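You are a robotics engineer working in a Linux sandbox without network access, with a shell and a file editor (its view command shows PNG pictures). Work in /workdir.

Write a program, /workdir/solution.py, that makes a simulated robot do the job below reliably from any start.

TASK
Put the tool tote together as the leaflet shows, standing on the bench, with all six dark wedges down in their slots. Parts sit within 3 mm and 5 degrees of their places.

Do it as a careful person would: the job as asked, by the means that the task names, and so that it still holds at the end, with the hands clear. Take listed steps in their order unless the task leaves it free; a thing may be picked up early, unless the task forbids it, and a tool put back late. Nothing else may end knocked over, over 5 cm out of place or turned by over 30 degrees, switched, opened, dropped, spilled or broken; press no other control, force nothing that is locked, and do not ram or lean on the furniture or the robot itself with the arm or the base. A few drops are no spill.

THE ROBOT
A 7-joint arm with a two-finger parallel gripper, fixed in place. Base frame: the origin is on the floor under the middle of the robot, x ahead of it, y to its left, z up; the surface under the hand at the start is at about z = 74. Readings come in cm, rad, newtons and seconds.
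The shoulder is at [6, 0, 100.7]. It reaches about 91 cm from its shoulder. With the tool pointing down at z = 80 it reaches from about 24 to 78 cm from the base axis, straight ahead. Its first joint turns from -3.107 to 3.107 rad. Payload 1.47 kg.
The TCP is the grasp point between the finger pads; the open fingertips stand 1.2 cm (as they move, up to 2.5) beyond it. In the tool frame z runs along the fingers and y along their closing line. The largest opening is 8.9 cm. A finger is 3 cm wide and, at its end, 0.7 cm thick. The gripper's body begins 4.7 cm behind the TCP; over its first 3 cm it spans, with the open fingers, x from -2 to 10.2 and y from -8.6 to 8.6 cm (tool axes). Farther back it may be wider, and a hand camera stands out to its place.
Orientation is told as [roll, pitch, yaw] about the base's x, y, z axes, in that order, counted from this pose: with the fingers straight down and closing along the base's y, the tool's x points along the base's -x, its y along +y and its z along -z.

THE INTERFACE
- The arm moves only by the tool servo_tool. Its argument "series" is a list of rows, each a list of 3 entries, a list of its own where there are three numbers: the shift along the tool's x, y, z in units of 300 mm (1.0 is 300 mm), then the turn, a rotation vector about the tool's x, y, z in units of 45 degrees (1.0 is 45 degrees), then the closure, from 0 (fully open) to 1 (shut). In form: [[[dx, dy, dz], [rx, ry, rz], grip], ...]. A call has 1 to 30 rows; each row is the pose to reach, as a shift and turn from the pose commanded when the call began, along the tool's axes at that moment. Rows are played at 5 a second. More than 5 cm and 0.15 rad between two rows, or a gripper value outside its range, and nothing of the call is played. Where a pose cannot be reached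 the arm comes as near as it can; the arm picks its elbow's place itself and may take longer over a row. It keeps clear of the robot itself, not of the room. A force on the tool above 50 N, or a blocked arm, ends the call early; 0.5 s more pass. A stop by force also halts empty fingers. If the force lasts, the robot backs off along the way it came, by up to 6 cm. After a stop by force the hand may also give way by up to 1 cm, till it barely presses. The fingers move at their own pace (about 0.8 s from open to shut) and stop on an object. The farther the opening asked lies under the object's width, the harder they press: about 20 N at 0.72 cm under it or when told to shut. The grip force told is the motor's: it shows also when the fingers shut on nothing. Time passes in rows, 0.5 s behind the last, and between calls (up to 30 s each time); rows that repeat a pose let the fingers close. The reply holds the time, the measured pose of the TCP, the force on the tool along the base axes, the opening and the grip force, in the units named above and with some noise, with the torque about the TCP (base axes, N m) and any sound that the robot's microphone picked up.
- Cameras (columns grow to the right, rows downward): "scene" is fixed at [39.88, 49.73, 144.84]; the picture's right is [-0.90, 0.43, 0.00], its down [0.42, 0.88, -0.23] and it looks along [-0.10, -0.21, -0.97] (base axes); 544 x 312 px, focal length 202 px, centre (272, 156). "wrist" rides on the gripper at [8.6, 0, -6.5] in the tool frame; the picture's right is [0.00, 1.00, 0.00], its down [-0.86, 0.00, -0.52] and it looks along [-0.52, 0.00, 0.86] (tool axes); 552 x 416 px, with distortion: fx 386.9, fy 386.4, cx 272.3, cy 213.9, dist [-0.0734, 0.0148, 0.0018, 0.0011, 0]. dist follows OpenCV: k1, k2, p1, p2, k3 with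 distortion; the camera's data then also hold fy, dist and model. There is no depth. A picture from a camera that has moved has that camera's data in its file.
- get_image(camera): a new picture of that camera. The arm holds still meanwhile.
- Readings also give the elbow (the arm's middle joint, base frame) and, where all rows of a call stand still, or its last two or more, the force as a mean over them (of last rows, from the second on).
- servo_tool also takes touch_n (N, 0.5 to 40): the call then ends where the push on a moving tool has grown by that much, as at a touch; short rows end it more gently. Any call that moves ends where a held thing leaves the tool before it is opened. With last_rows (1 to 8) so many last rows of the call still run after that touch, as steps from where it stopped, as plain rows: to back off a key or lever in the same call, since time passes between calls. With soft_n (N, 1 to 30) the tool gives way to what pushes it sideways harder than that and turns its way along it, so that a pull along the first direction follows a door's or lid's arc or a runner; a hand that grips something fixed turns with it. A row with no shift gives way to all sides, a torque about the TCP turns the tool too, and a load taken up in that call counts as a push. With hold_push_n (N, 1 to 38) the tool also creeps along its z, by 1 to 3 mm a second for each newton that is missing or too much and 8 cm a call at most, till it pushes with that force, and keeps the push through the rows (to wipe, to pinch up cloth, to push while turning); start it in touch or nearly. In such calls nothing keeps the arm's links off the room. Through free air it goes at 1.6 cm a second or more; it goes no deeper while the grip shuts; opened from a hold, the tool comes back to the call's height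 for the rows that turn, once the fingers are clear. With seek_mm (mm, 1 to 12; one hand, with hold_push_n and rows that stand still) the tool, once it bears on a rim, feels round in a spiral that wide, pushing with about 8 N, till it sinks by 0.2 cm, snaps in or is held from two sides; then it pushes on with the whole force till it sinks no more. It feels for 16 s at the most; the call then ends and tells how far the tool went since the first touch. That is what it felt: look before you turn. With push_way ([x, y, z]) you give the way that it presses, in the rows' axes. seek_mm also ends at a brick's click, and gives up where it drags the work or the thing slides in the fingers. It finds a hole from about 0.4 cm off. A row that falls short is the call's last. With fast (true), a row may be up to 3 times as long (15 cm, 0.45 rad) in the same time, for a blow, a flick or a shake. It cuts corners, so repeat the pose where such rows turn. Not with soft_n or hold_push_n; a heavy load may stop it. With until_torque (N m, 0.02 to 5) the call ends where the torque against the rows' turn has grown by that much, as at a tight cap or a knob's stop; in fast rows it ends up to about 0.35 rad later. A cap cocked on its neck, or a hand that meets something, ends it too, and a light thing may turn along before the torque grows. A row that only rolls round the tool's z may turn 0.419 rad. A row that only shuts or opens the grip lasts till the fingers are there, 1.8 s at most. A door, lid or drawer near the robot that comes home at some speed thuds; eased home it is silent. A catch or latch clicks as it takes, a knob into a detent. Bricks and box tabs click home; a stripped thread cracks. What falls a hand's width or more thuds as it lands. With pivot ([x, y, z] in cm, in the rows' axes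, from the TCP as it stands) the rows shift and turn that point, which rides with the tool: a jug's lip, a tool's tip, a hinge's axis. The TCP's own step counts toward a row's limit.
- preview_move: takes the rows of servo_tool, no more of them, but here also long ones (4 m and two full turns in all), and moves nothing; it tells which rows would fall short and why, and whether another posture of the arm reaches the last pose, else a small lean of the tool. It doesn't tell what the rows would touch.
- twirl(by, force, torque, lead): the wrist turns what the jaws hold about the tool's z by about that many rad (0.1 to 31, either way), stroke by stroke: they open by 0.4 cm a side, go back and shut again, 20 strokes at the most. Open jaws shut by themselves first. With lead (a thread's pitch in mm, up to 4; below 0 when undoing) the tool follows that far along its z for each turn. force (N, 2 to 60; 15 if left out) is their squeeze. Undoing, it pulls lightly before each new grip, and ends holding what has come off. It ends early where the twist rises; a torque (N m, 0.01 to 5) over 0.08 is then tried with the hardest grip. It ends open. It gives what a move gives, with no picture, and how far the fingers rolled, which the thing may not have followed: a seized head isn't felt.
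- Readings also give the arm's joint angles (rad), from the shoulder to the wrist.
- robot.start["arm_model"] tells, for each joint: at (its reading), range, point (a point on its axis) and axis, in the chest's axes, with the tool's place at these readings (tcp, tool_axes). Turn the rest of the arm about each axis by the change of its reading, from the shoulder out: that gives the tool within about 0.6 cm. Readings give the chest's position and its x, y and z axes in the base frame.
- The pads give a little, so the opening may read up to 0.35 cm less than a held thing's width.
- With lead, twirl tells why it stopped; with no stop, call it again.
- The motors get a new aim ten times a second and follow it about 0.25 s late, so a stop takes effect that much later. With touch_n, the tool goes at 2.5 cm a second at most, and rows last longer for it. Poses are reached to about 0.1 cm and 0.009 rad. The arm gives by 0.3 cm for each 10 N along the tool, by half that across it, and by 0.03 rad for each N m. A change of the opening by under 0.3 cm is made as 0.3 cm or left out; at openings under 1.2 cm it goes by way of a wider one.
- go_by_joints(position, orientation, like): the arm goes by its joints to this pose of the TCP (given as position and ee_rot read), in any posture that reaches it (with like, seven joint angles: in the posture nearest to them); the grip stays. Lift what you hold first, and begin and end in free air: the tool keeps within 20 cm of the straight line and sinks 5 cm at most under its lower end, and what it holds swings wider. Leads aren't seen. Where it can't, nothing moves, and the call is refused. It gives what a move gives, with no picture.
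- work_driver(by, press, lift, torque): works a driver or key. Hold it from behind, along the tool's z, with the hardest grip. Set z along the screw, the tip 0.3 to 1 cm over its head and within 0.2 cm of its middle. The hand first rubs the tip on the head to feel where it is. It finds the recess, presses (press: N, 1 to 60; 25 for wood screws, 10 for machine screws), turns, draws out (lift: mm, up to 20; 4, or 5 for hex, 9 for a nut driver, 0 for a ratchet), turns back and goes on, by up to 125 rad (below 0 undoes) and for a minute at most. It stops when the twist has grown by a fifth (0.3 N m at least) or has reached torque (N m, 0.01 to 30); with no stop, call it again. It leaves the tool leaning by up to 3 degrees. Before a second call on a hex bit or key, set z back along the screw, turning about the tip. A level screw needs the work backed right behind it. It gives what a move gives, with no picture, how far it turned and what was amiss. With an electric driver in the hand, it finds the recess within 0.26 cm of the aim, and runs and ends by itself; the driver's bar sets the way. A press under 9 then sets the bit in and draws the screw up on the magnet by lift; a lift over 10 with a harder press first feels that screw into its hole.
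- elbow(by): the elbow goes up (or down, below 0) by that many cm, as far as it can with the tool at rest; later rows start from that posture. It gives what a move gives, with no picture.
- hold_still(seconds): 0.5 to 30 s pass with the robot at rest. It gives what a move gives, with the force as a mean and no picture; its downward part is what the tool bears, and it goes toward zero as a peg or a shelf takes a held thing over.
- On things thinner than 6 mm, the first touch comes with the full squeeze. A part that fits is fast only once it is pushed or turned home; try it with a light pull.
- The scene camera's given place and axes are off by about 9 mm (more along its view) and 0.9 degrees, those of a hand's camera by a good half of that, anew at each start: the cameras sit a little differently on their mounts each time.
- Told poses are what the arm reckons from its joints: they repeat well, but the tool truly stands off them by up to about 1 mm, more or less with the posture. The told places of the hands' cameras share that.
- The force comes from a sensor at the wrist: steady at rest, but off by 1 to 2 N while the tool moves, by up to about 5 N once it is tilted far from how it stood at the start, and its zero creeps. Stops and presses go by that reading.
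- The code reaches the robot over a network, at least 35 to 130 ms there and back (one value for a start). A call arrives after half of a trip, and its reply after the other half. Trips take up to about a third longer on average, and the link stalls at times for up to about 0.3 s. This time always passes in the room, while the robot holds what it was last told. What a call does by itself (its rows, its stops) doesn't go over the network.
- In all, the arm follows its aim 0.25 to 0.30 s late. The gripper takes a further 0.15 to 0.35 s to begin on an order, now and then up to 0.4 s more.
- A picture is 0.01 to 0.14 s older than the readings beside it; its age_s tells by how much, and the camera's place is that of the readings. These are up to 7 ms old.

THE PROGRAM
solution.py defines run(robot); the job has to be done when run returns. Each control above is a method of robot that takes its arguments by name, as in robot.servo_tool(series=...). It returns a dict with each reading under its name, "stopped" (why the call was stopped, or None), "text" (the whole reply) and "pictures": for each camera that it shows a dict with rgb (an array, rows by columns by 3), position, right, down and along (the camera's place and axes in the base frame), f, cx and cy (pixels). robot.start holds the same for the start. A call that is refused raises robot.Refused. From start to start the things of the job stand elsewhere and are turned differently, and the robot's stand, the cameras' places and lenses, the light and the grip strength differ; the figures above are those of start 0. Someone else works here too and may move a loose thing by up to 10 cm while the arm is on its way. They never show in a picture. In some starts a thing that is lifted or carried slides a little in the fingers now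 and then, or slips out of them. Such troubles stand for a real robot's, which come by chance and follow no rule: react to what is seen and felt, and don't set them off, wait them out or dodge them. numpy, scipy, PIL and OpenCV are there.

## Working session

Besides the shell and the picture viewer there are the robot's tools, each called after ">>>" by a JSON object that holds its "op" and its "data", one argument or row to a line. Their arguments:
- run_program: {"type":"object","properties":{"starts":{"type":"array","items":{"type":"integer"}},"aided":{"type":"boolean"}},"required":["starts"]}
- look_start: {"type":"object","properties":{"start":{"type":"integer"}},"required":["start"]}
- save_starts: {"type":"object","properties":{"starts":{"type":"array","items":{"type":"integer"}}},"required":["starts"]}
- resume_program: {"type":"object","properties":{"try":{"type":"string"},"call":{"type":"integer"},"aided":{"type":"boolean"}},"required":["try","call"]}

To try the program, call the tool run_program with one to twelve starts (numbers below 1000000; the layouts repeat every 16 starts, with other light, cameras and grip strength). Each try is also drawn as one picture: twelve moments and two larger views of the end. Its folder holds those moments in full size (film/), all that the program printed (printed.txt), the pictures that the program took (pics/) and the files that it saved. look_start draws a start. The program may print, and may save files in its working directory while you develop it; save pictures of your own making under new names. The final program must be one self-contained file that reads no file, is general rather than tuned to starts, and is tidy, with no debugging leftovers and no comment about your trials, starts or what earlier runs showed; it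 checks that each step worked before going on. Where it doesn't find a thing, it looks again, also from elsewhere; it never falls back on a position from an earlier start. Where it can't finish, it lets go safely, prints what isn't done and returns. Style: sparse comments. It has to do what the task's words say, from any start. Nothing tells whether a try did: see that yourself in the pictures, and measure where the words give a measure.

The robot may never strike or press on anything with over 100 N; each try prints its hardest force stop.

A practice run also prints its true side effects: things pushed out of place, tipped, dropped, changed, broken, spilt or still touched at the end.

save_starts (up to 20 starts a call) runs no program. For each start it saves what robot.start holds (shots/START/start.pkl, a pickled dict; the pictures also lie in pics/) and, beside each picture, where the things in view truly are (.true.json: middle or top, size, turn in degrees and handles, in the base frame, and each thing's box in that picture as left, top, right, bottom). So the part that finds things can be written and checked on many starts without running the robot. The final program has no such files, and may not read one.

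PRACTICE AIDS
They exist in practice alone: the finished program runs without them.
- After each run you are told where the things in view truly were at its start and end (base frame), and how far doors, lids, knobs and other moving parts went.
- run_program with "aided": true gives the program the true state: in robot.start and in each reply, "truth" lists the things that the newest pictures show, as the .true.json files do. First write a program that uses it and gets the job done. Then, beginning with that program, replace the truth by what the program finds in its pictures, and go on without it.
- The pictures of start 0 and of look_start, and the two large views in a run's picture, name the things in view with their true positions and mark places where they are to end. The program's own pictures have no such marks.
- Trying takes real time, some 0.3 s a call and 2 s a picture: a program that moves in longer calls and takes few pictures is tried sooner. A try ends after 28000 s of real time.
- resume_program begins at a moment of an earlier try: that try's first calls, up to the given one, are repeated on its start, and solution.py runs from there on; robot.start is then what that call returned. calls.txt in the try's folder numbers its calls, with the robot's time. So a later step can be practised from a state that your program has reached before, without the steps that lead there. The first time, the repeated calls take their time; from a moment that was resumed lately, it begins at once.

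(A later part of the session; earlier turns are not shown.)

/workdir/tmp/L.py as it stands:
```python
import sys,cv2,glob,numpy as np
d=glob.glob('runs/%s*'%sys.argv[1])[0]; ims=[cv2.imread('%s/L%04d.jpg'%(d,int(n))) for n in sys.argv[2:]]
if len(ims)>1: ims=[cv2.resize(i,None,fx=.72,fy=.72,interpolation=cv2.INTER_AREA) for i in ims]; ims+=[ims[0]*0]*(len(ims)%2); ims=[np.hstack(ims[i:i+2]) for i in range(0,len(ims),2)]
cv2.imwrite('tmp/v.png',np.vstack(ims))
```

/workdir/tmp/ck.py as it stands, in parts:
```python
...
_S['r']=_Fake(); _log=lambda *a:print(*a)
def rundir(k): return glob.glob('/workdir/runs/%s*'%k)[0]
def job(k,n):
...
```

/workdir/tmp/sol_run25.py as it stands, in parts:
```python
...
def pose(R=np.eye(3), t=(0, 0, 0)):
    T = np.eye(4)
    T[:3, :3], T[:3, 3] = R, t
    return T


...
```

View /workdir/tmp/v.png

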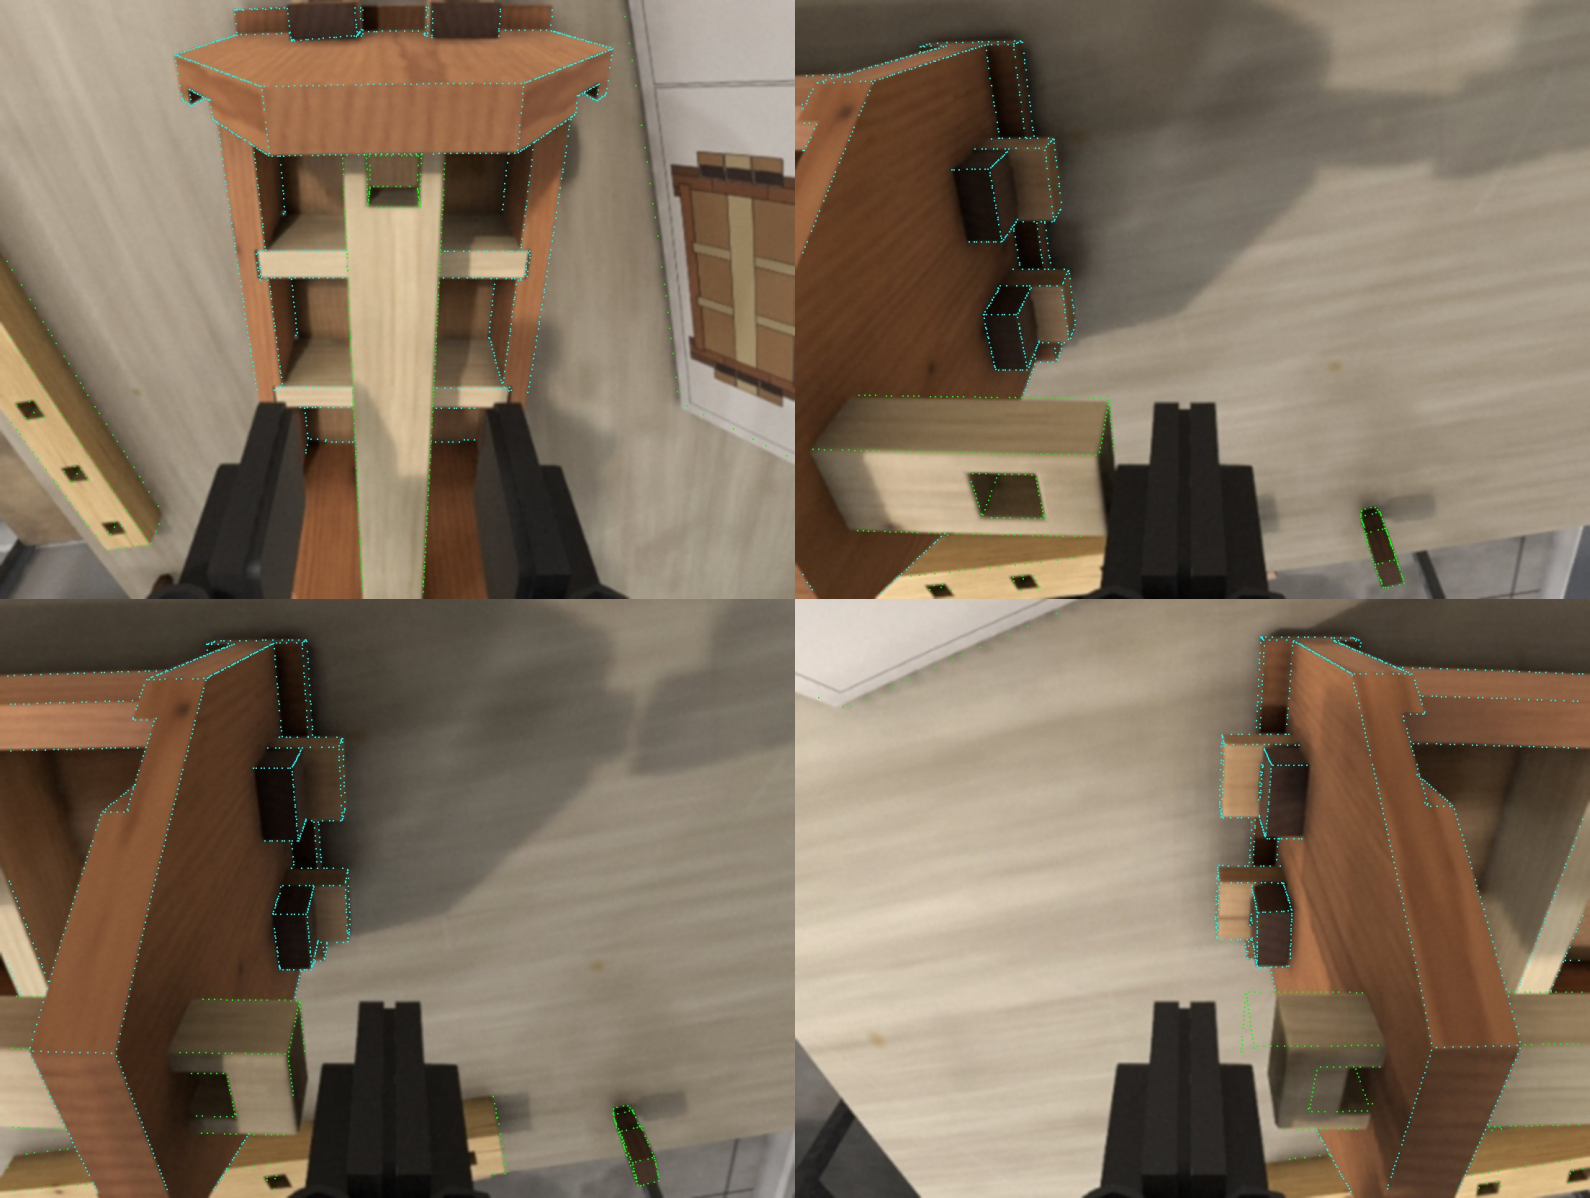

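```bash
cd /workdir && for k in 024_start203 024_start207 024_start209 025_start210 025_start211 025_start213 025_start217 025_start218 025_start219 025_start221; do echo $k; grep -A12 -m1 " push " runs/$k/log.txt | grep -E "push|bar left|check|!" | sed 's/tote.*//' | cut -c1-100 | head -9 | tr '\n' ';'; echo; done; sed -n '583,589p' runs/025_start220/calls.txt | cut -c1-300
```

```text
024_start203
 657 push 2.99; 661 look  bar left 3.53 ; 664 look  bar left -0.19 ; 665 look  bar left -0.18 ; 665 check False False [0.1, 0.05, -0.0] [-0.0, -0.002, -0.002]; 666 push -0.17; 670 look  bar left 0.76 ; 671   ! servo_tool stopped in row 3: the force on the tool changed by as much as was asked; the com; 673 look  bar left 0.60 ;
024_start207
 693 push 3.03; 698 look  bar left 3.01 ; 701 look  bar left -0.33 ; 702 look  bar left -0.33 ; 702 check False False [0.3, 0.27, -0.24] [0.015, 0.001, -0.002]; 703 push -0.33; 707 look  bar left 0.20 ; 710 look  bar left 0.01 ; 711 look  bar left 0.02 ;
024_start209
 719 push 2.97; 723 look  bar left 2.73 ; 726 look  bar left 0.45 ; 729 look  bar left -0.33 ; 730 look  bar left -0.34 ; 730 check False False [0.66, 0.26, -0.24] [0.022, -0.003, -0.001]; 731 push -0.77; 735 look  bar left 0.59 ; 738 look  bar left 0.00 ;
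025_start210
 717 push 2.97; 722 look  bar left 2.98 ; 725 look  bar left -0.32 ; 726 look  bar left -0.32 ; 726 check False False [0.28, 0.11, -0.11] [0.023, -0.01, -0.015]; 727 push 0.32; 731 look  bar left 0.14 ; 734 look  bar left -0.03 ; 735 look  bar left -0.03 ;
025_start211
 806 push 3.0; 810 look  bar left 2.96 ; 813 look  bar left -0.29 ; 814 look  bar left -0.31 ; 814 check False False [-0.25, 0.03, -0.01] [-0.001, 0.005, 0.007]; 815 push 0.27; 819 look  bar left 0.19 ; 822 look  bar left -0.20 ; 823 look  bar left -0.20 ;
025_start213
 666 push 3.0; 670 look  bar left 2.93 ; 673 look  bar left -0.33 ; 674 look  bar left -0.33 ; 674 check False False [0.31, 0.22, -0.22] [0.025, -0.005, -0.01]; 675 push 0.33; 679 look  bar left 0.13 ; 682 look  bar left -0.61 ; 683 look  bar left -0.61 ;
025_start217
 798 push 2.9; 802 look  bar left 2.81 ; 805 look  bar left -0.32 ; 806 look  bar left -0.33 ; 806 check False False [-0.33, 0.45, -0.24] [0.018, 0.005, -0.014]; 807 push 0.34; 812 look  bar left 0.18 ; 815 look  bar left -0.70 ; 816 look  bar left -0.71 ;
025_start218
 894 push 2.96; 899 look  bar left 2.96 ; 902 look  bar left 0.35 ; 905 look  bar left -0.67 ; 906 look  bar left -0.68 ; 906 check False False [-0.63, 0.25, 0.05] [0.001, 0.018, -0.007]; 907 push 0.68; 912 look  bar left 0.71 ; 915 look  bar left 0.04 ;
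025_start219
 654 push 2.95; 658 look  bar left 2.87 ; 661 look  bar left 0.45 ; 664 look  bar left 0.01 ; 665 look  bar left 0.02 ; 665 check False False [-0.59, 0.17, -0.02] [-0.003, 0.012, -0.004]; 666 push 0.65; 670 look  bar left 0.56 ; 673 look  bar left -0.03 ;
025_start221
 694 push 3.01; 698 look  bar left 2.98 ; 701 look  bar left -0.38 ; 702 look  bar left -0.38 ; 702 check False False [0.36, 0.19, -0.19] [0.024, -0.006, -0.01]; 703 push 0.38; 707 look  bar left 0.27 ; 710 look  bar left -0.63 ; 711 look  bar left -0.64 ;
583 1104.0 s servo_tool
584 1104.0 s get_image
585 1109.6 s servo_tool
586 1110.7 s servo_tool
587 1110.8 s get_image
588 1111.3 s get_image
589 1113.4 s servo_tool
```

```bash
cd /workdir && sed 's/stopped in row/row/; s/the force on the tool changed by as much as was asked.*/touch/; s/the commanded pose.*//' runs/025_start216/log.txt | cut -c1-190 | awk '$1>=100' | head -70
```

```text
 104   creep False steps 3 of 0.7 F [-1.6, -1.7, -0.4, 1.6]
 105 look held 0.84/270 d[-0.05, -0.01, -0.02] r[-0.007, 0.006, 0.001] left 4.21 miss [[0.0, -0.1, 0.7], [-0.0, -0.1, 0.5]] rot [-0.003, 0.004, 0.0] tote 0.89/107 [51.59, 40.98, 73.89]  
 116   creep True steps 10 of 1.01 F [0.3, 0.4, 1.6, 1.6, 1.9, 1.6, 1.3, 1.5, 1.4, 1.5, 1.4]
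 117 look held 0.83/279 d[-0.07, 0.01, -0.02] r[0.003, 0.007, 0.0] left 3.43 miss [[0.0, -0.0, 0.3], [-0.0, -0.0, 0.1]] rot [-0.004, -0.009, 0.0] tote 0.86/97 [51.59, 41.01, 73.89]  
 117 advance 0.3
 119 look held 0.82/261 d[-0.06, 0.02, -0.03] r[0.008, 0.006, -0.0] left 1.49 miss [[0.0, -0.3, 0.7], [-0.0, -0.3, 0.5]] rot [-0.005, -0.016, 0.002] tote 0.87/96 [51.6, 40.99, 73.9]  
 121 look held 0.83/249 d[-0.06, 0.01, -0.03] r[0.007, 0.007, -0.001] left 0.27 miss [[0.0, 0.1, 0.6], [-0.0, 0.1, 0.4]] rot [-0.004, -0.013, 0.002] tote 0.88/117 [51.59, 41.0, 73.89]  
 129   creep True steps 7 of 0.7 F [1.3, 1.7, 1.7, 1.8, 1.9, 2.3, 2.1, 2.3]
 132 look  tote 0.89/116 [51.81, 40.71, 73.91]  
 132 check True False [-0.0, 0.01, 0.0] [-0.0, 0.0, 0.005]
 132 == next end done 1 clock 314.8 cpu 81
 132 take end [72.7, 21.8, 82.1] G [0.0, 0.25, 15.52] tilt 0.26 w 1.4 goal 0.0
 135 look  tote 0.82/52 [51.77, 40.76, 73.91]  
 138 look held 0.84/277 d[0.07, 0.01, 0.01] r[0.006, 0.0, 0.001] tote 0.85/31 [51.77, 40.76, 73.92]  
 138   opening 1.4
 138   route low 16 4 top 4.9
 141 look held 0.88/277 d[0.08, -0.0, 0.01] r[0.006, -0.001, 0.001] left 5.75 miss [[0.0, 0.2, 22.1], [-0.0, 0.2, 22.3]] rot [-0.004, -0.008, -0.001] tote 0.90/107 [51.8, 40.77, 73.9]  
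 141 align 4.0 0
 145   creep False steps 2 of 0.7 F [-1.5, -1.5, 0.2]
 146 look held 0.81/266 d[0.09, 0.0, 0.02] r[0.006, -0.0, 0.0] left 4.29 miss [[0.1, -0.8, 0.6], [-0.1, -0.8, 1.0]] rot [-0.008, -0.007, -0.004] tote 0.91/82 [51.83, 40.76, 73.91]  
 150   creep False steps 2 of 0.7 F [-1.6, -1.0, 1.3]
 151 look held 0.84/267 d[0.08, 0.0, 0.02] r[0.007, -0.001, 0.001] left 4.32 miss [[-0.1, 0.9, 0.3], [0.1, 0.9, 0.5]] rot [-0.002, 0.004, 0.004] tote 0.88/88 [51.81, 40.76, 73.89]  
 155   creep False steps 2 of 0.7 F [-1.5, -0.9, 1.6]
 156 look held 0.84/267 d[0.09, 0.0, 0.02] r[0.008, -0.001, 0.001] left 4.29 miss [[-0.0, 0.2, 0.3], [0.0, 0.2, 0.3]] rot [-0.002, 0.0, 0.001] tote 0.89/85 [51.8, 40.75, 73.89]  
 168   creep True steps 11 of 1.09 F [-0.6, 0.2, 0.2, 0.4, 0.6, 1.0, 1.2, 1.2, 0.7, 0.7, 0.7, 0.5]
 169 look held 0.83/266 d[0.11, -0.02, 0.02] r[-0.008, -0.001, -0.002] left 3.37 miss [[-0.1, -0.4, 0.5], [0.1, -0.4, 0.4]] rot [0.003, 0.015, 0.002] tote 0.91/75 [51.75, 40.75, 73.89]  
 169 advance 0.3
 171 look held 0.88/247 d[0.1, -0.03, 0.03] r[-0.009, -0.0, -0.002] left 1.52 miss [[0.0, -0.3, 0.3], [-0.0, -0.3, 0.3]] rot [0.002, 0.02, -0.001] tote 0.87/91 [51.73, 40.78, 73.89]  
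 173 look held 0.84/247 d[0.06, -0.02, 0.02] r[-0.009, 0.003, -0.001] left 0.35 miss [[0.0, -0.5, 0.3], [-0.0, -0.5, 0.4]] rot [-0.002, 0.021, -0.002] tote 0.85/86 [51.69, 40.82, 73.9]  
 181   creep True steps 7 of 0.7 F [1.3, 1.4, 1.3, 1.2, 1.7, 1.8, 2.1, 1.9]
 184 look  tote 0.84/123 [51.55, 41.11, 73.94]  
 184 check True False [-0.02, -0.0, 0.0] [-0.0, 0.0, 0.0]
 184 == next wedge done 2 clock 395.9 cpu 88
 184 take wedge [30.8, 41.5, 76.0] G [1.66, 0.0, 4.77] tilt 0.26 w 2.4 goal 0.7
 187 look  tote 0.77/71 [51.58, 41.05, 73.92]  
 190 look held 0.78/69 d[-0.01, -0.01, 0.01] r[0.001, -0.002, -0.0] tote 0.57/33 [51.58, 41.05, 73.92]  
 190   opening 2.4
 190   route low 18 1 top 5.0
 193 look held 0.75/69 d[0.02, -0.01, 0.01] r[0.001, -0.002, -0.0] left 3.00 miss [[15.3, -0.4, 0.0]] rot [-0.005, -0.001, 0.011] tote 0.90/165 [51.41, 40.96, 73.92]  
 193 align 2.2 0
 195 look held 0.43/69 d[0.0, -0.01, 0.01] r[0.0, -0.002, 0.0] left 2.52 miss [[-0.3, 0.6, 0.0]] rot [-0.006, -0.004, -0.001] tote 0.90/196 [51.46, 41.0, 73.92]  
 203   creep True steps 7 of 0.72 F [0.1, 0.0, 0.2, -0.0, 0.1, 0.1, 0.1, -0.0]
 204 look held 0.41/66 d[0.01, 0.01, 0.0] r[-0.0, -0.002, -0.0] left 1.83 miss [[-0.2, 0.3, 0.0]] rot [-0.006, -0.005, -0.002] tote 0.88/191 [51.43, 40.99, 73.93]  
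 210   creep False steps 4 of 1.3 F [0.2, 0.0, 0.8, 2.1, 3.8]
 213 look  tote 0.89/174 [51.47, 41.01, 73.95]  
 213 check True False [-0.01, -0.02, 0.0] [0.0, 0.0, -0.0]
 213 == next wedge done 3 clock 447.7 cpu 95
 213 take wedge [61.9, 12.4, 76.0] G [1.66, 0.0, 4.77] tilt 0.26 w 2.4 goal 0.7
 217 look  tote 0.18/27 [51.47, 41.01, 73.92]  
 220 look held 0.76/40 d[-0.08, 0.01, 0.01] r[-0.0, 0.002, 0.0] tote 0.02/3 [51.47, 41.01, 73.92]  
 220   opening 2.4
 220   route low 26 2 top 5.0
 224 look held 0.53/69 d[-0.08, -0.01, 0.0] r[0.0, -0.0, 0.0] left 3.02 miss [[-17.1, 0.8, 0.0]] rot [-0.0, -0.002, -0.003] tote 0.88/152 [51.57, 41.17, 73.94]  
 224 align 2.2 0
 226 look held 0.44/69 d[-0.06, -0.0, 0.01] r[-0.0, -0.001, -0.0] left 2.50 miss [[-0.4, 0.1, 0.0]] rot [-0.0, -0.002, -0.001] tote 0.92/179 [51.53, 41.15, 73.95]  
 234   creep True steps 7 of 0.7 F [0.1, 0.0, -0.0, -0.1, -0.1, -0.1, 0.1, 0.1]
 235 look held 0.57/65 d[-0.06, -0.01, 0.01] r[0.001, -0.0, 0.0] left 1.79 miss [[-0.5, -0.2, 0.0]] rot [-0.001, -0.001, -0.002] tote 0.90/184 [51.53, 41.12, 73.95]  
 241   creep False steps 4 of 1.3 F [-0.1, -0.0, 0.0, 1.5, 4.0]
 244 look  tote 0.88/183 [51.5, 41.07, 73.92]  
 244 check False False [0.19, -0.13, 0.32] [-0.02, 0.019, 0.013]
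 244 == next wedge done 3 clock 507.5 cpu 101
 244 press
 246   ! servo_tool row 24: touch
 248 look  tote 0.88/205 [51.55, 41.08, 73.94]  
 248 check True False [0.01, -0.01, 0.0] [-0.0, -0.0, 0.0]
 248 == next wedge done 4 clock 517.1 cpu 102
 248 take wedge [60.4, 19.1, 76.0] G [1.66, 0.0, 4.77] tilt 0.26 w 2.4 goal 0.7
 252 look  tote 0.82/79 [51.5, 41.08, 73.92]  
 255 look held 0.73/69 d[-0.04, 0.0, -0.02] r[-0.0, -0.001, 0.0] tote 0.72/9 [51.5, 41.08, 73.92]  
 255   opening 2.4
```

View /workdir/runs/025_start216/film.png

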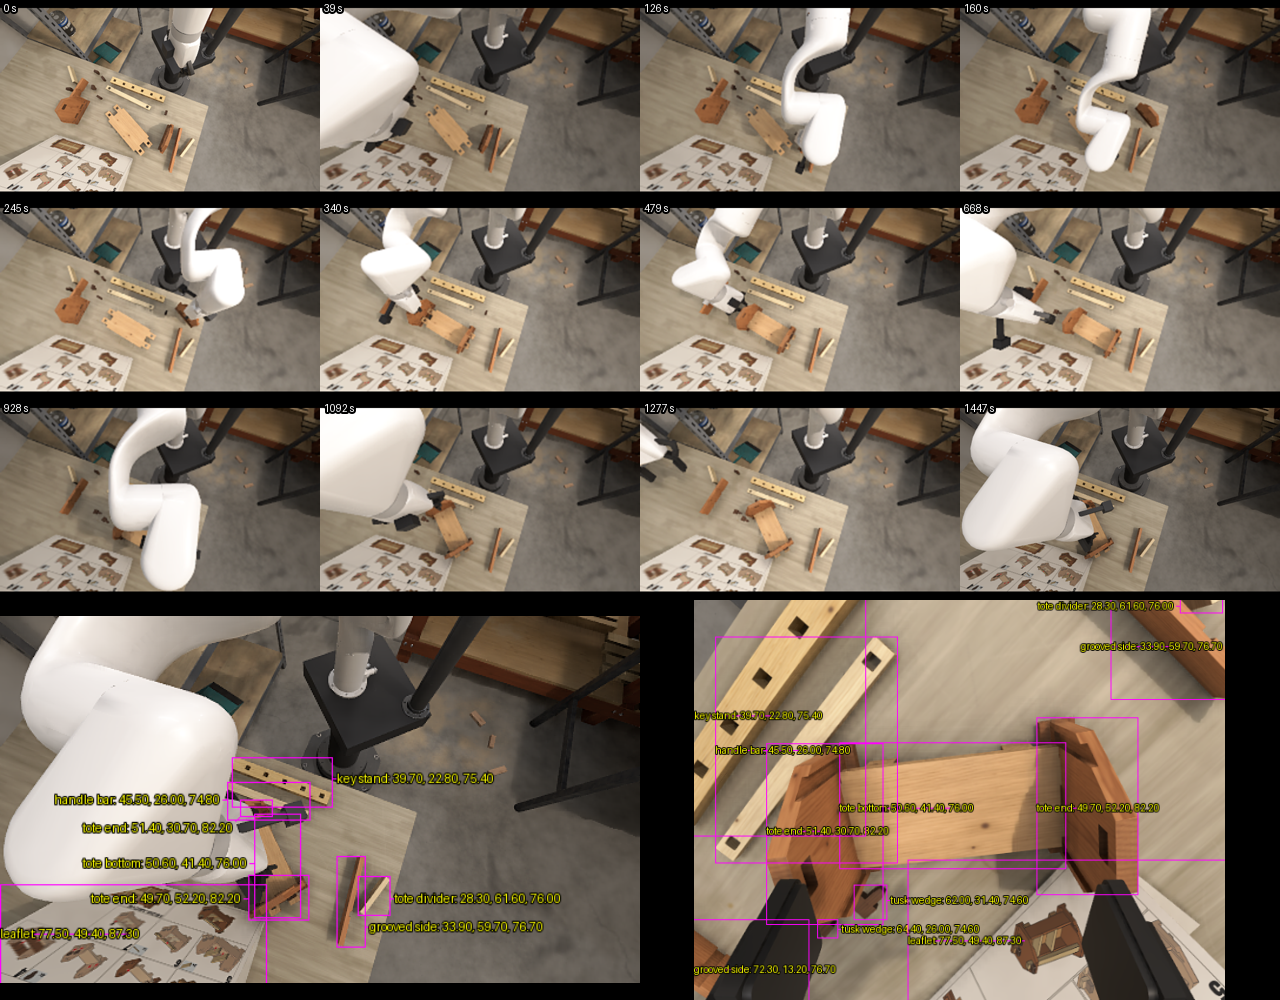

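```bash
cd /workdir && cat > tmp/lg.sh <<'EOF'
#!/bin/bash
# lg.sh run lo hi [width]
sed 's/stopped in row/row/; s/the force on the tool changed by as much as was asked.*/touch/; s/the commanded pose.*//; s/servo_tool //' /workdir/runs/$1*/log.txt | awk -v lo=$2 -v hi=$3 '$1>=lo && $1<=hi' | cut -c1-${4:-175}
EOF
chmod +x tmp/lg.sh; tmp/lg.sh 025_start216 255 400 | grep -v "opening" | head -60
```

```text
 255 look held 0.73/69 d[-0.04, 0.0, -0.02] r[-0.0, -0.001, 0.0] tote 0.72/9 [51.5, 41.08, 73.92]  
 255   route low 26 2 top 5.0
 259 look held 0.53/75 d[-0.05, 0.01, -0.04] r[-0.001, -0.003, 0.0] left 2.97 miss [[-14.9, -0.3, 0.0]] rot [-0.003, 0.005, 0.0] tote 0.82/190 [51.52, 41.08, 73.92]  
 259 align 2.2 0
 261 look held 0.26/69 d[-0.05, 0.01, -0.04] r[-0.001, -0.003, 0.0] left 2.44 miss [[0.2, -0.3, 0.0]] rot [-0.002, 0.001, 0.001] tote 0.82/241 [51.49, 41.04, 73.93]  
 268   creep True steps 6 of 0.64 F [-0.2, -0.1, -0.1, -0.1, -0.1, 0.0, -0.1]
 269 look held 0.52/63 d[2.2, 0.01, 0.19] r[-0.0, -0.516, 0.0] left 2.21 miss [[0.4, -0.4, 2.7]] rot [-0.002, -0.513, 0.002] tote 0.81/239 [51.47, 41.04, 73.94]  
 269 withdraw
 270 align 2.2 1
 272 look held 0.59/42 d[2.2, -0.01, 0.19] r[0.0, -0.516, -0.0] left 3.27 miss [[1.3, -3.4, 0.0]] rot [-0.014, -0.013, 0.006] tote 0.03/238 [51.47, 41.04, 73.92]  ['bottom']
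 272 TROUBLE the tote has moved
 273 look held 0.58/42 d[2.2, -0.01, 0.19] r[0.0, -0.516, -0.0] left 3.27 miss [[1.3, -3.4, 0.0]] rot [-0.014, -0.013, 0.006] tote 0.04/238 [51.47, 41.04, 73.92]  ['bottom']
 273 set_down
 273 TROUBLE no clear way
 274   ! row 2: touch
 277 == next wedge done 4 clock 573.1 cpu 109
 277 find bottom [51.5, 41.0, 75.9]
 287   cand [(0.55, 288, [49.6, 43.8, 75.9], [0.0, 0.0, 1.0]), (0.43, 295, [51.0, 41.8, 76.0], [-0.0, 0.0, 1.0]), (0.32, 296, [45.9, 48.7, 75.9], [-0.0, 0.0, 1.0])] cpu 113
 290   cand [(0.62, 409, [49.6, 43.8, 75.9], [0.0, 0.0, 1.0]), (0.52, 404, [51.0, 41.8, 76.0], [0.0, 0.0, 1.0]), (0.34, 536, [53.2, 39.0, 75.9], [0.0, 0.0, 1.0])] cpu 116
 294   cand [(0.59, 584, [49.5, 43.8, 75.9], [0.0, 0.0, 1.0]), (0.54, 546, [51.2, 41.6, 75.9], [0.0, 0.0, 1.0]), (0.38, 671, [53.2, 38.9, 75.9], [0.0, 0.0, 1.0])] cpu 121
 297   cand [(0.58, 750, [49.5, 43.8, 75.9], [0.0, 0.0, 1.0]), (0.51, 650, [51.2, 41.5, 75.9], [0.0, 0.0, 1.0]), (0.48, 658, [52.2, 40.3, 75.9], [0.0, 0.0, 1.0])] cpu 126
 297   found [49.5, 43.8, 75.9] up [0.0, 0.0, 1.0]
 297 check True False [-0.05, 0.05, 0.0] [0.0, 0.0, 0.001]
 297 check True False [-0.15, 0.02, 0.0] [-0.0, 0.0, -0.008]
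 297 check False False [0.07, 0.01, 0.39] [-0.001, 0.007, 0.001]
 297 check True False [-0.08, -0.16, 0.0] [-0.0, 0.0, -0.005]
 297 find wedge [60.9, 33.0, 81.1]
 309   cand [(0.78, 123, [64.4, 26.0, 74.5], [-1.0, 0.0, -0.0]), (0.77, 123, [64.4, 26.0, 74.5], [-1.0, 0.0, -0.0]), (0.48, 127, [64.3, 26.0, 75.0], [-0.0, 0.9, 0.3])] cpu 138
 309   found [64.4, 26.0, 74.5] up [-1.0, 0.0, -0.0]
 309 check True False [-0.01, 0.02, -0.0] [-0.0, 0.0, -0.0]
 309 check True False [-0.1, 0.01, 0.0] [0.0, 0.0, -0.005]
 309 press
 313   ! row 24: touch
 315 look  tote 0.91/199 [49.56, 43.82, 73.93]  
 315 check True False [0.0, -0.01, 0.0] [-0.0, 0.0, -0.0]
 315 == next wedge done 4 clock 709.2 cpu 142
 315 take wedge [55.1, 9.4, 76.0] G [1.66, 0.0, 4.77] tilt 0.26 w 2.4 goal 0.7
 318 look  tote 0.00/0 [49.56, 43.82, 73.92]  
 321 look held 0.79/69 d[-0.03, -0.01, -0.09] r[0.001, 0.001, -0.001] tote 0.00/0 [49.56, 43.82, 73.92]  
 321   route low 30 1 top 5.0
 325 look held 0.55/69 d[-0.03, -0.01, -0.1] r[0.001, 0.002, -0.0] left 3.02 miss [[-16.7, 0.4, 0.0]] rot [0.002, -0.002, -0.005] tote 0.89/165 [49.52, 43.79, 73.94]  
 325 align 2.2 1
 327 look held 0.49/69 d[-0.02, -0.0, -0.09] r[0.0, 0.003, 0.0] left 2.50 miss [[-1.0, 0.1, 0.0]] rot [-0.006, -0.001, -0.008] tote 0.90/202 [49.44, 43.77, 73.92]  
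 329 look held 0.47/63 d[-0.02, -0.0, -0.09] r[0.0, 0.003, 0.0] left 2.48 miss [[-0.5, -0.5, 0.0]] rot [0.0, -0.001, -0.003] tote 0.84/203 [49.4, 43.79, 73.92]  
 337   creep True steps 7 of 0.68 F [-0.1, -0.0, 0.0, -0.2, -0.3, -0.3, -0.2, -0.1]
 338 look held 0.63/66 d[1.89, -0.01, -0.4] r[0.0, -0.401, -0.0] left 2.42 miss [[-2.3, -0.5, 1.7]] rot [-0.001, -0.405, -0.005] tote 0.84/196 [49.38, 43.75, 73.92]  
 338 withdraw
 339 align 2.2 2
 341 look held 0.39/72 d[1.9, -0.0, -0.4] r[0.0, -0.401, -0.0] left 3.04 miss [[-4.8, -1.7, 0.0]] rot [-0.013, -0.005, -0.005] tote 0.04/194 [49.38, 43.75, 73.92]  ['bottom']
 341 TROUBLE the tote has moved
 342 look held 0.42/72 d[1.9, -0.01, -0.4] r[0.001, -0.401, -0.0] left 3.04 miss [[-4.8, -1.2, 0.0]] rot [-0.011, -0.006, -0.006] tote 0.04/193 [49.38, 43.75, 73.92]  ['bottom
 342 set_down
 342 TROUBLE no clear way
 343   ! row 2: touch
 346 == next wedge done 4 clock 764.1 cpu 151
 346 find bottom [49.4, 43.8, 75.9]
 355   cand [(0.7, 316, [48.4, 45.2, 75.9], [0.0, -0.0, 1.0]), (0.6, 304, [48.7, 44.9, 75.9], [0.0, 0.0, 1.0]), (0.42, 307, [44.8, 50.0, 75.9], [0.0, 0.0, 1.0])] cpu 155
 358   cand [(0.74, 436, [48.4, 45.2, 75.9], [0.0, -0.0, 1.0]), (0.74, 435, [48.4, 45.2, 75.9], [0.0, -0.0, 1.0]), (0.44, 532, [50.9, 41.9, 75.9], [-0.0, 0.0, 1.0])] cpu 160
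 358   found [48.4, 45.2, 75.9] up [0.0, -0.0, 1.0]
 358 check True False [-0.05, 0.03, 0.0] [-0.0, -0.0, 0.001]
```

```bash
cd /workdir && cat > tmp/Lc.py <<'EOF'
# crops of several overlays: Lc.py RUN x0 x1 y0 y1 n...
import sys,cv2,glob,numpy as np
d=glob.glob('runs/%s*'%sys.argv[1])[0]; x0,x1,y0,y1=map(int,sys.argv[2:6]); ims=[cv2.putText(cv2.imread('%s/L%04d.jpg'%(d,int(n)))[y0:y1,x0:x1].copy(),n,(4,20),0,.7,(0,255,255),2) for n in sys.argv[6:]]
k=max(1,1500//(x1-x0)); ims+=[ims[0]*0]*(-len(ims)%min(k,len(ims))); cv2.imwrite('tmp/v.png',np.vstack([np.hstack(ims[i:i+k]) for i in range(0,len(ims),k)]))
EOF
python3 tmp/Lc.py 025_start216 370 740 330 760 259 261 269 272 325 329 338 204
```

```text
(no output)
```

View /workdir/tmp/v.png

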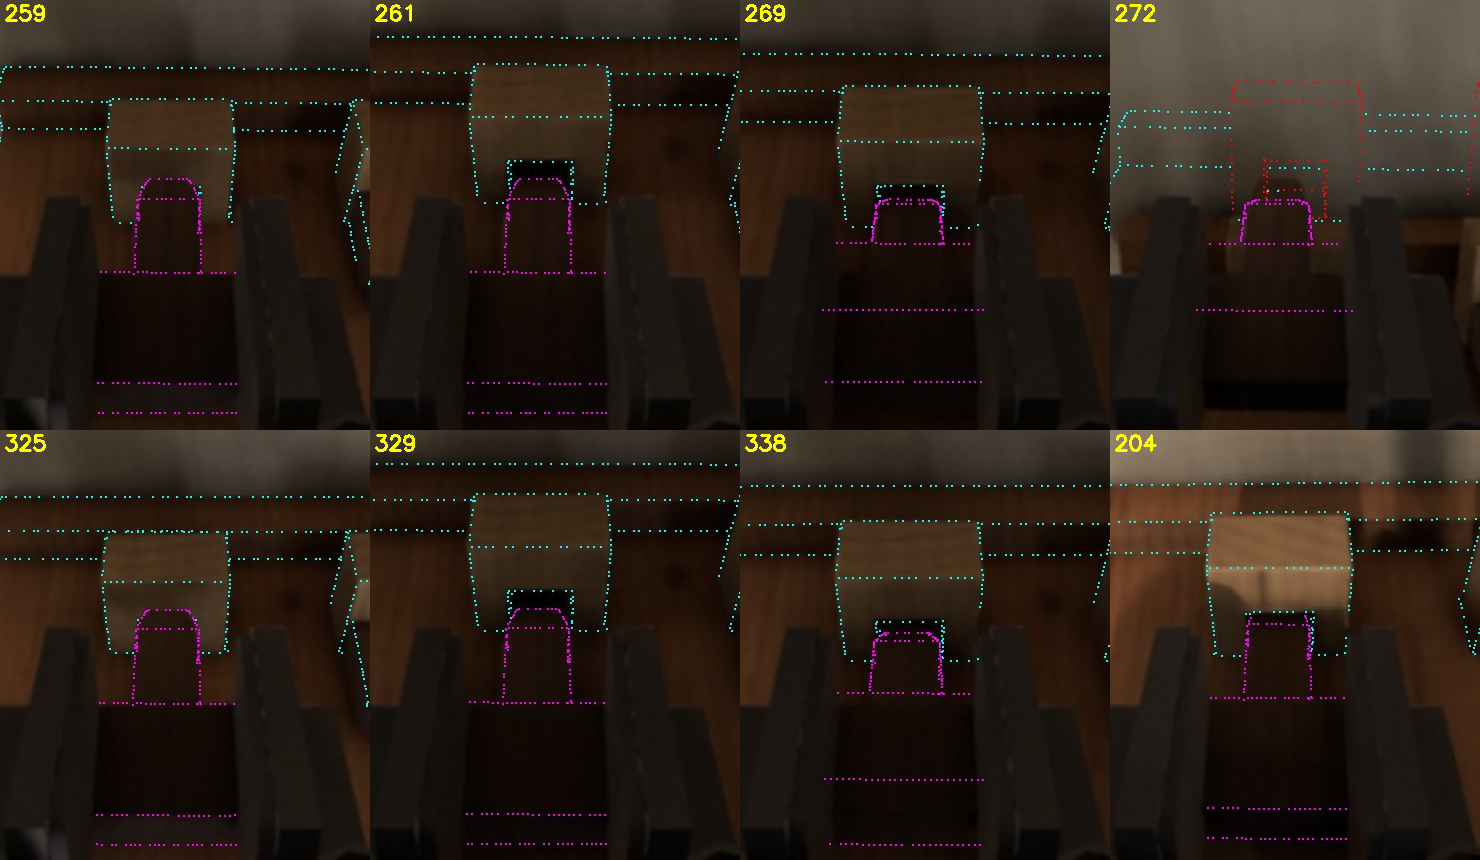

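```bash
cd /workdir && for k in 215 217 214 212; do echo "=== $k"; grep -n TROUBLE runs/025_start$k/log.txt | cut -d: -f2 | tr '\n' ';'; echo; n=$(grep -m1 -E "TROUBLE (the tote has|the side)" runs/025_start$k/log.txt | awk '{print $1}'); tmp/lg.sh 025_start$k $((n-22)) $((n+1)) 165 | grep -v opening | tail -11; done
```

```text
=== 215
 391 TROUBLE the tote has moved; 392 TROUBLE no clear way; 503 TROUBLE a wedge is not to be seen; 599 TROUBLE a wedge is not to be seen;
 381 look held 0.82/66 d[-0.13, -0.01, -0.11] r[0.0, 0.001, -0.0] tote 0.00/0 [48.92, 43.01, 73.93]  
 381   route low 29 1 top 5.0
 385 look held 0.77/73 d[-0.02, -0.01, -0.23] r[0.001, 0.006, 0.0] left 2.84 miss [[-14.5, 0.3, 0.0]] rot [0.001, 0.006, -0.002] tote 0.90/169 [48.91, 42.93, 73.92] 
 385 align 2.2 0
 387 look held 0.51/48 d[0.01, 0.01, -0.22] r[-0.0, 0.007, 0.0] left 2.21 miss [[1.7, 0.7, 0.0]] rot [0.001, 0.004, 0.001] tote 0.89/205 [48.87, 42.96, 73.93]  
 389 look held 0.64/64 d[2.12, -0.01, -0.89] r[0.0, -0.353, -0.0] left 3.14 miss [[-4.4, -0.4, 1.4]] rot [-0.005, -0.363, -0.001] tote 0.88/202 [48.85, 42.94, 73.92]
 391 look held 0.55/70 d[2.1, 0.01, -0.9] r[-0.0, -0.353, 0.0] left 3.26 miss [[-2.1, -4.5, 0.0]] rot [-0.016, -0.003, -0.006] tote 0.07/191 [48.85, 42.94, 73.93]  [
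 391 TROUBLE the tote has moved
 392 look held 0.49/70 d[2.09, 0.0, -0.9] r[-0.0, -0.353, -0.0] left 3.25 miss [[-2.0, -4.5, 0.0]] rot [-0.015, -0.002, -0.005] tote 0.08/191 [48.85, 42.94, 73.93]  
 392 set_down
 392 TROUBLE no clear way
=== 217
 214 TROUBLE the tote has moved; 253 TROUBLE the tote has moved; 254 TROUBLE no clear way; 402 TROUBLE the wedge slipped out; 688 TROUBLE the handle bar slipped out;
 203 look  tote 0.61/36 [53.15, -9.34, 73.9]  
 206 look held 0.61/50 d[-0.02, 0.01, -0.03] r[-0.001, -0.002, 0.0] tote 0.00/0 [53.15, -9.34, 73.9]  
 206   route low 29 1 top 5.0
 210 look held 0.60/50 d[-0.03, 0.01, -0.04] r[-0.001, -0.001, -0.0] left 2.96 miss [[15.6, 0.4, 0.0]] rot [-0.002, -0.0, 0.004] tote 0.93/151 [53.15, -9.32, 73.9]  
 210 align 2.2 0
 212 look held 0.60/63 d[1.15, -0.01, 0.03] r[0.001, -0.163, -0.0] left 2.35 miss [[3.5, 0.1, 0.3]] rot [0.002, 0.165, 0.005] tote 0.88/184 [53.12, -9.33, 73.9]  
 214 look held 0.60/69 d[1.16, -0.01, 0.03] r[0.001, -0.163, -0.0] left 2.53 miss [[0.1, -0.1, 0.0]] rot [0.003, 0.0, -0.003] tote 0.15/194 [53.12, -9.33, 73.9]  ['b
 214 TROUBLE the tote has moved
 215 look held 0.49/56 d[1.16, -0.01, 0.03] r[0.001, -0.163, -0.0] left 2.53 miss [[0.0, 0.0, 0.0]] rot [0.003, 0.0, -0.003] tote 0.16/193 [53.12, -9.33, 73.9]  ['bo
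 215 set_down
 215   route OLD 10 1 top 4.3
=== 214
  39 TROUBLE the fingers met something; 427 TROUBLE the side has slid in the fingers; 603 TROUBLE the tote has moved; 691 TROUBLE a bottom is not to be seen; 765 TROUBLE a bottom is not to be seen;
 415 check True False [0.01, 0.03, -0.0] [0.0, -0.0, -0.004]
 415 == next side done 7 clock 865.6 cpu 124
 415 take side [38.9, -29.5, 76.5] G [-1.3, 0.0, 4.85] tilt 0.0 w 1.2 goal 0.0
 419 look  tote 0.00/0 [47.17, 5.59, 73.87]  
 422 look held 0.83/148 d[-0.02, -0.01, -0.0] r[-0.001, 0.0, 0.001] tote 0.00/0 [47.17, 5.59, 73.87]  
 422   route low 60 2 top 14.5
 427 look held 0.71/169 d[-0.76, -0.01, 1.8] r[-0.0, -0.01, 0.002] left 9.02 miss [[7.6, 2.6, 1.1], [7.6, 4.1, -1.1]] rot [0.0, -0.011, -0.007] tote 0.91/206 [47.18,
 427 TROUBLE the side has slid in the fingers
 428 look held 0.89/175 d[0.4, -0.01, 1.83] r[-0.0, -0.008, 0.002] left 8.99 miss [[-4.8, 2.6, 0.8], [-4.8, 4.3, -0.8]] rot [0.001, -0.007, -0.008] tote 0.93/218 [47
 428 set_down
 428   route low 62 4 top 14.7
=== 212
 638 TROUBLE the side does not enter; 769 TROUBLE the side sticks; 788 TROUBLE things have moved; 853 TROUBLE the side has slid in the fingers;1121 TROUBLE the side does not enter;1349 TROUBLE the divider sticks;1418 TROUBLE the tote has moved;1520 TROUBLE a bottom is not to be seen;
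 617 look held 0.79/89 d[0.07, -0.0, -0.07] r[0.0, -0.083, -0.003] left 10.67 miss [[0.7, 1.5, -4.6], [0.9, 1.4, 4.7]] rot [-0.0, 0.044, 0.001] tote 0.93/148 [44.15,
 627   creep True steps 9 of 0.92 F [-0.5, -0.5, -0.4, -0.5, -0.4, -0.4, -0.4, -0.4, -0.4, -0.4]
 631   creep True steps 3 of 0.3 F [0.3, 0.3, 0.3, 0.2]
 636   creep False steps 4 of 0.9 F [-0.4, -0.4, -0.1, 0.3, 1.3]
 637 look held 0.82/90 d[0.06, 0.0, -0.07] r[-0.0, -0.084, -0.001] left 9.44 miss [[4.3, 0.4, -4.6], [4.6, 0.7, 4.6]] rot [0.001, 0.044, -0.002] tote 0.93/139 [44.13
 637 withdraw
 638 TROUBLE the side does not enter
 639 look held 0.81/89 d[0.06, 0.0, -0.07] r[-0.0, -0.083, -0.002] left 10.79 miss [[4.1, 1.3, -5.2], [4.4, 1.1, 5.2]] rot [0.003, 0.05, 0.001] tote 0.93/147 [44.09,
 639 set_down
 639   route low 57 2 top 14.5
```

```bash
cd /workdir && tmp/lg.sh 025_start214 428 612 200 | grep -v -E "opening|route|align" | sed 's/ tote [0-9.]*\/[0-9]* \[.*\] *//' | head -70
```

```text
 428 look held 0.89/175 d[0.4, -0.01, 1.83] r[-0.0, -0.008, 0.002] left 8.99 miss [[-4.8, 2.6, 0.8], [-4.8, 4.3, -0.8]] rot [0.001, -0.007, -0.008]
 428 set_down
 433 look held 0.88/178 d[0.49, -0.01, 1.86] r[-0.002, -0.01, 0.002] left -0.10 miss [[-291.1, -203.8, 0.1], [-140.8, -3.4, -0.1]] rot [0.002, -0.003, -1.285]
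 440   creep False steps 5 of 2.5 F [-0.6, -0.7, -0.8, -0.9, -0.7, 0.2]
 443 look 
 443 == next side done 7 clock 935.3 cpu 128
 443 take side [51.5, -16.0, 76.6] G [-1.3, 0.0, 4.85] tilt 0.0 w 1.2 goal 0.0
 445 look 
 448 look held 0.85/148 d[-0.04, -0.02, 0.03] r[-0.001, -0.007, 0.002]
 453 look held 0.88/148 d[-0.04, -0.02, 0.03] r[-0.002, -0.005, 0.001] left 11.02 miss [[0.1, 5.1, 0.0], [0.1, 5.0, -0.0]] rot [0.001, -0.0, 0.0]
 455 look held 0.88/148 d[-0.04, -0.01, 0.03] r[-0.002, -0.005, 0.001] left 10.67 miss [[-1.7, -0.8, -4.5], [-1.5, -0.7, 4.6]] rot [0.002, 0.044, -0.001]
 457 look held 0.88/149 d[-0.04, -0.01, 0.03] r[-0.002, -0.005, 0.001] left 10.64 miss [[-1.8, 0.3, -5.5], [-1.5, -0.1, 5.5]] rot [0.005, 0.053, 0.002]
 459 look held 0.88/149 d[-0.04, -0.01, 0.03] r[-0.002, -0.005, 0.001] left 10.59 miss [[-1.5, 0.2, -5.5], [-1.2, 0.0, 5.6]] rot [-0.0, 0.053, 0.001]
 468   creep True steps 8 of 0.84 F [-0.6, -0.6, -0.9, -0.6, -0.8, -0.7, -0.5, -0.5, -0.6]
 472   creep True steps 3 of 0.3 F [0.3, 0.5, 0.3, 0.6]
 482   creep True steps 9 of 0.9 F [-0.9, -0.8, -0.7, -0.7, -0.4, -0.5, -0.6, -0.5, -0.3, -0.4]
 484 look held 0.88/149 d[-0.03, -0.01, 0.03] r[-0.002, -0.005, 0.001] left 9.44 miss [[0.5, 0.3, -0.6], [0.6, -0.1, 0.6]] rot [-0.002, 0.006, 0.002]
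 484 pass_ledge
 486 look held 0.88/149 d[-0.03, -0.01, 0.03] r[-0.002, -0.005, 0.001] left 6.99 miss [[0.2, -0.1, 0.3], [0.2, -0.5, -0.3]] rot [-0.005, -0.003, 0.002]
 486 advance 0.3
 488 look held 0.88/149 d[-0.03, -0.01, 0.03] r[-0.002, -0.005, 0.001] left 4.96 miss [[0.4, 0.5, 0.7], [0.4, 0.0, -0.7]] rot [0.003, -0.006, 0.002]
 490 look held 0.86/149 d[-0.02, -0.01, 0.01] r[-0.001, -0.002, 0.001] left 0.35 miss [[-0.2, 0.1, 0.3], [-0.2, -0.1, -0.3]] rot [0.002, -0.003, 0.001]
 495   creep False steps 4 of 0.7 F [-0.5, -0.6, -0.6, -0.1, 2.0]
 498 look 
 498 check True False [-0.03, 0.04, -0.0] [-0.0, -0.0, -0.0]
 498 == next divider done 8 clock 1026.0 cpu 135
 498 take divider [60.5, -23.5, 75.9] G [-0.0, 0.0, 2.85] tilt 0.0 w 1.2 goal 0.0
 502 look 
 505 look held 0.86/128 d[-0.03, -0.0, -0.02] r[0.001, -0.001, -0.0]
 509 look held 0.80/126 d[-0.04, -0.0, -0.01] r[0.001, -0.001, -0.001] left 4.92 miss [[6.5, -0.6, 0.1], [5.8, -0.6, -0.1]] rot [0.002, 0.0, -0.006]
 511 look held 0.82/126 d[-0.04, -0.0, -0.01] r[0.001, -0.001, -0.001] left 4.59 miss [[0.5, -2.2, -3.0], [-0.2, -2.0, 3.0]] rot [-0.056, 0.002, -0.006]
 513 look held 0.83/126 d[-0.04, -0.0, -0.01] r[0.001, -0.001, -0.001] left 4.62 miss [[-0.1, -1.1, -2.8], [0.5, -1.0, 2.9]] rot [-0.053, -0.003, 0.005]
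 515 look held 0.82/126 d[-0.04, -0.0, -0.01] r[0.001, -0.001, -0.001] left 4.57 miss [[-0.2, -1.6, -2.9], [-0.2, -1.5, 2.9]] rot [-0.054, -0.004, -0.0]
 522   creep True steps 6 of 0.63 F [0.1, 0.1, 0.1, -0.0, -0.0, 0.1, 0.2]
 526   creep False steps 3 of 0.4 F [-0.1, -0.2, 0.4, 2.1]
 532   creep True steps 5 of 0.54 F [0.3, 1.1, 1.2, 1.6, 1.8, 0.7]
 534 look held 0.81/124 d[-0.03, -0.01, -0.01] r[0.001, 0.0, -0.001] left 3.83 miss [[-0.6, -0.8, 0.1], [0.1, -0.7, -0.1]] rot [0.001, -0.001, 0.007]
 534 withdraw
 537 look held 0.84/126 d[-0.04, -0.0, -0.01] r[0.001, -0.001, -0.001] left 4.61 miss [[0.2, -1.5, -2.7], [0.1, -1.4, 2.7]] rot [-0.05, 0.001, -0.001]
 545   creep True steps 7 of 0.67 F [-0.1, -0.0, -0.0, 0.1, 0.3, 1.0, 0.1, -0.1]
 549   creep False steps 3 of 0.4 F [-0.2, -0.2, 0.4, 2.0]
 555   creep True steps 5 of 0.54 F [0.2, 1.1, 1.2, 1.4, 1.2, 1.6]
 557 look held 0.83/122 d[-0.03, -0.0, -0.01] r[0.001, 0.0, -0.0] left 3.71 miss [[-0.6, -1.0, 0.2], [0.1, -1.0, -0.2]] rot [0.003, -0.001, 0.006]
 557 advance 0.3
 559 look held 0.92/90 d[-0.03, -0.01, -0.01] r[-0.0, -0.0, 0.0] left 1.67 miss [[-0.3, -0.7, 0.2], [0.2, -0.7, -0.2]] rot [0.004, 0.0, 0.004]
 561 look held 0.89/68 d[-0.02, -0.0, -0.01] r[-0.0, -0.001, 0.0] left 0.35 miss [[-0.1, -0.6, 0.3], [0.3, -0.6, -0.3]] rot [0.005, 0.0, 0.004]
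 567   creep False steps 5 of 0.7 F [0.1, -0.0, 0.1, 0.5, 2.1, 5.6]
 570 look 
 570 check True False [-0.01, 0.05, -0.0] [0.0, 0.0, 0.008]
 570 == next divider done 9 clock 1144.5 cpu 143
 570 take divider [71.4, -31.3, 75.8] G [-0.47, 0.0, 3.14] tilt 0.26 w 1.2 goal [62.0, -20.5, 73.9]
 574 look 
 577 look held 0.65/114 d[-0.08, -0.0, 0.08] r[0.002, -0.006, -0.001]
 577 set_down
 581 look held 0.69/114 d[-0.1, -0.0, 0.06] r[-0.001, -0.006, 0.001]
 589   creep False steps 6 of 2.5 F [0.5, 0.4, 0.4, 0.2, 0.4, -0.1, 1.6]
 592 look 
 592 == next divider done 9 clock 1190.8 cpu 147
 592 take divider [62.0, -20.5, 75.9] G [-0.0, 0.0, 2.85] tilt 0.0 w 1.2 goal 0.0
 594 look 
 597 look held 0.87/128 d[0.06, -0.01, -0.02] r[-0.002, 0.002, 0.0]
 601 look held 0.63/78 d[0.87, -0.01, 2.51] r[0.0, -0.125, -0.002] left 2.39 miss [[-4.7, -5.0, 6.7], [-4.4, -4.2, -6.4]] rot [0.122, -0.001, 0.003]
 603 look held 0.86/120 d[0.96, -0.01, 3.01] r[-0.003, -0.025, 0.002] left 4.29 miss [[0.9, -8.0, -8.4], [0.7, -6.6, 8.9]] rot [-0.162, 0.003, -0.002]
 603 TROUBLE the tote has moved
 604 look held 0.86/120 d[0.96, -0.01, 3.01] r[-0.003, -0.025, 0.003] left 4.29 miss [[0.9, -8.1, -8.4], [0.7, -6.7, 8.9]] rot [-0.162, 0.003, -0.002]
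 604 set_down
 608 look held 0.59/118 d[2.42, -0.01, 0.33] r[-0.001, -0.302, 0.001] left 1.15 miss [[181.9, 0.1, 15.5], [185.6, 4.3, -14.0]] rot [0.279, 0.005, 0.036]
 609   ! row 5: touch
```

```bash
cd /workdir && python3 tmp/L.py 025_start214 601 603 608 604; tmp/lg.sh 025_start214 597 700 170 | grep -v "look held"
```

```text
 597   opening 1.2
 597   route low 44 1 top 12.8
 601 align 4.0 0
 603 TROUBLE the tote has moved
 604 set_down
 604   route low 46 2 top 9.8
 609   ! row 5: touch
 615   creep False steps 4 of 2.5 F [-0.2, -0.2, -0.1, 0.2, 1.0]
 618 look  tote 0.04/153 [46.82, 5.72, 73.87]  ['bottom', 'divider']
 618 == next divider done 9 clock 1242.8 cpu 152
 618 find bottom [46.8, 5.7, 75.9]
 628   cand [(0.07, 329, [47.9, 19.4, 75.9], [0.0, 0.0, 1.0]), (0.05, 293, [40.8, 19.3, 75.9], [0.0, 0.0, 1.0]), (0.04, 355, [48.8, 16.2, 75.9], [0.0, -0.0, 1.0])] cpu 15
 636   cand [(0.35, 464, [42.8, 23.3, 75.9], [-0.0, -0.0, 1.0]), (0.15, 278, [49.4, 31.8, 75.9], [0.0, -0.0, 1.0]), (0.13, 376, [52.7, 26.7, 75.9], [-0.0, 0.0, 1.0])] cpu
 638   cand [(0.34, 636, [42.8, 23.3, 75.9], [-0.0, -0.0, 1.0]), (0.13, 766, [38.5, 18.0, 75.9], [-0.0, 0.0, 1.0]), (0.13, 450, [52.0, 26.8, 75.9], [-0.0, -0.0, 1.0])] cp
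 680   cand [(0.37, 1605, [42.8, 23.3, 75.9], [-0.0, -0.0, 1.0]), (0.21, 1346, [46.3, 28.0, 75.9], [0.0, 0.0, 1.0]), (0.16, 1755, [38.7, 18.1, 75.9], [-0.0, -0.0, 1.0])] 
 684   cand [(0.36, 1778, [42.8, 23.3, 75.9], [-0.0, -0.0, 1.0]), (0.22, 1482, [46.5, 28.2, 75.9], [0.0, -0.0, 1.0]), (0.16, 1932, [38.7, 18.1, 75.9], [-0.0, -0.0, 1.0])]
 689   cand [(0.36, 1983, [42.8, 23.3, 75.9], [-0.0, -0.0, 1.0]), (0.16, 2106, [38.7, 18.1, 75.9], [-0.0, -0.0, 1.0]), (0.14, 1657, [49.7, 31.6, 75.9], [0.0, 0.0, 1.0])] 
 691   cand [(0.37, 2186, [42.8, 23.3, 75.9], [-0.0, -0.0, 1.0]), (0.16, 2315, [38.7, 18.1, 75.9], [-0.0, 0.0, 1.0]), (0.15, 1822, [49.7, 31.7, 75.9], [0.0, -0.0, 1.0])] 
 691 TROUBLE a bottom is not to be seen
 691 == next divider done 9 clock 1493.6 cpu 228
 691 find bottom [46.8, 5.7, 75.9]
```

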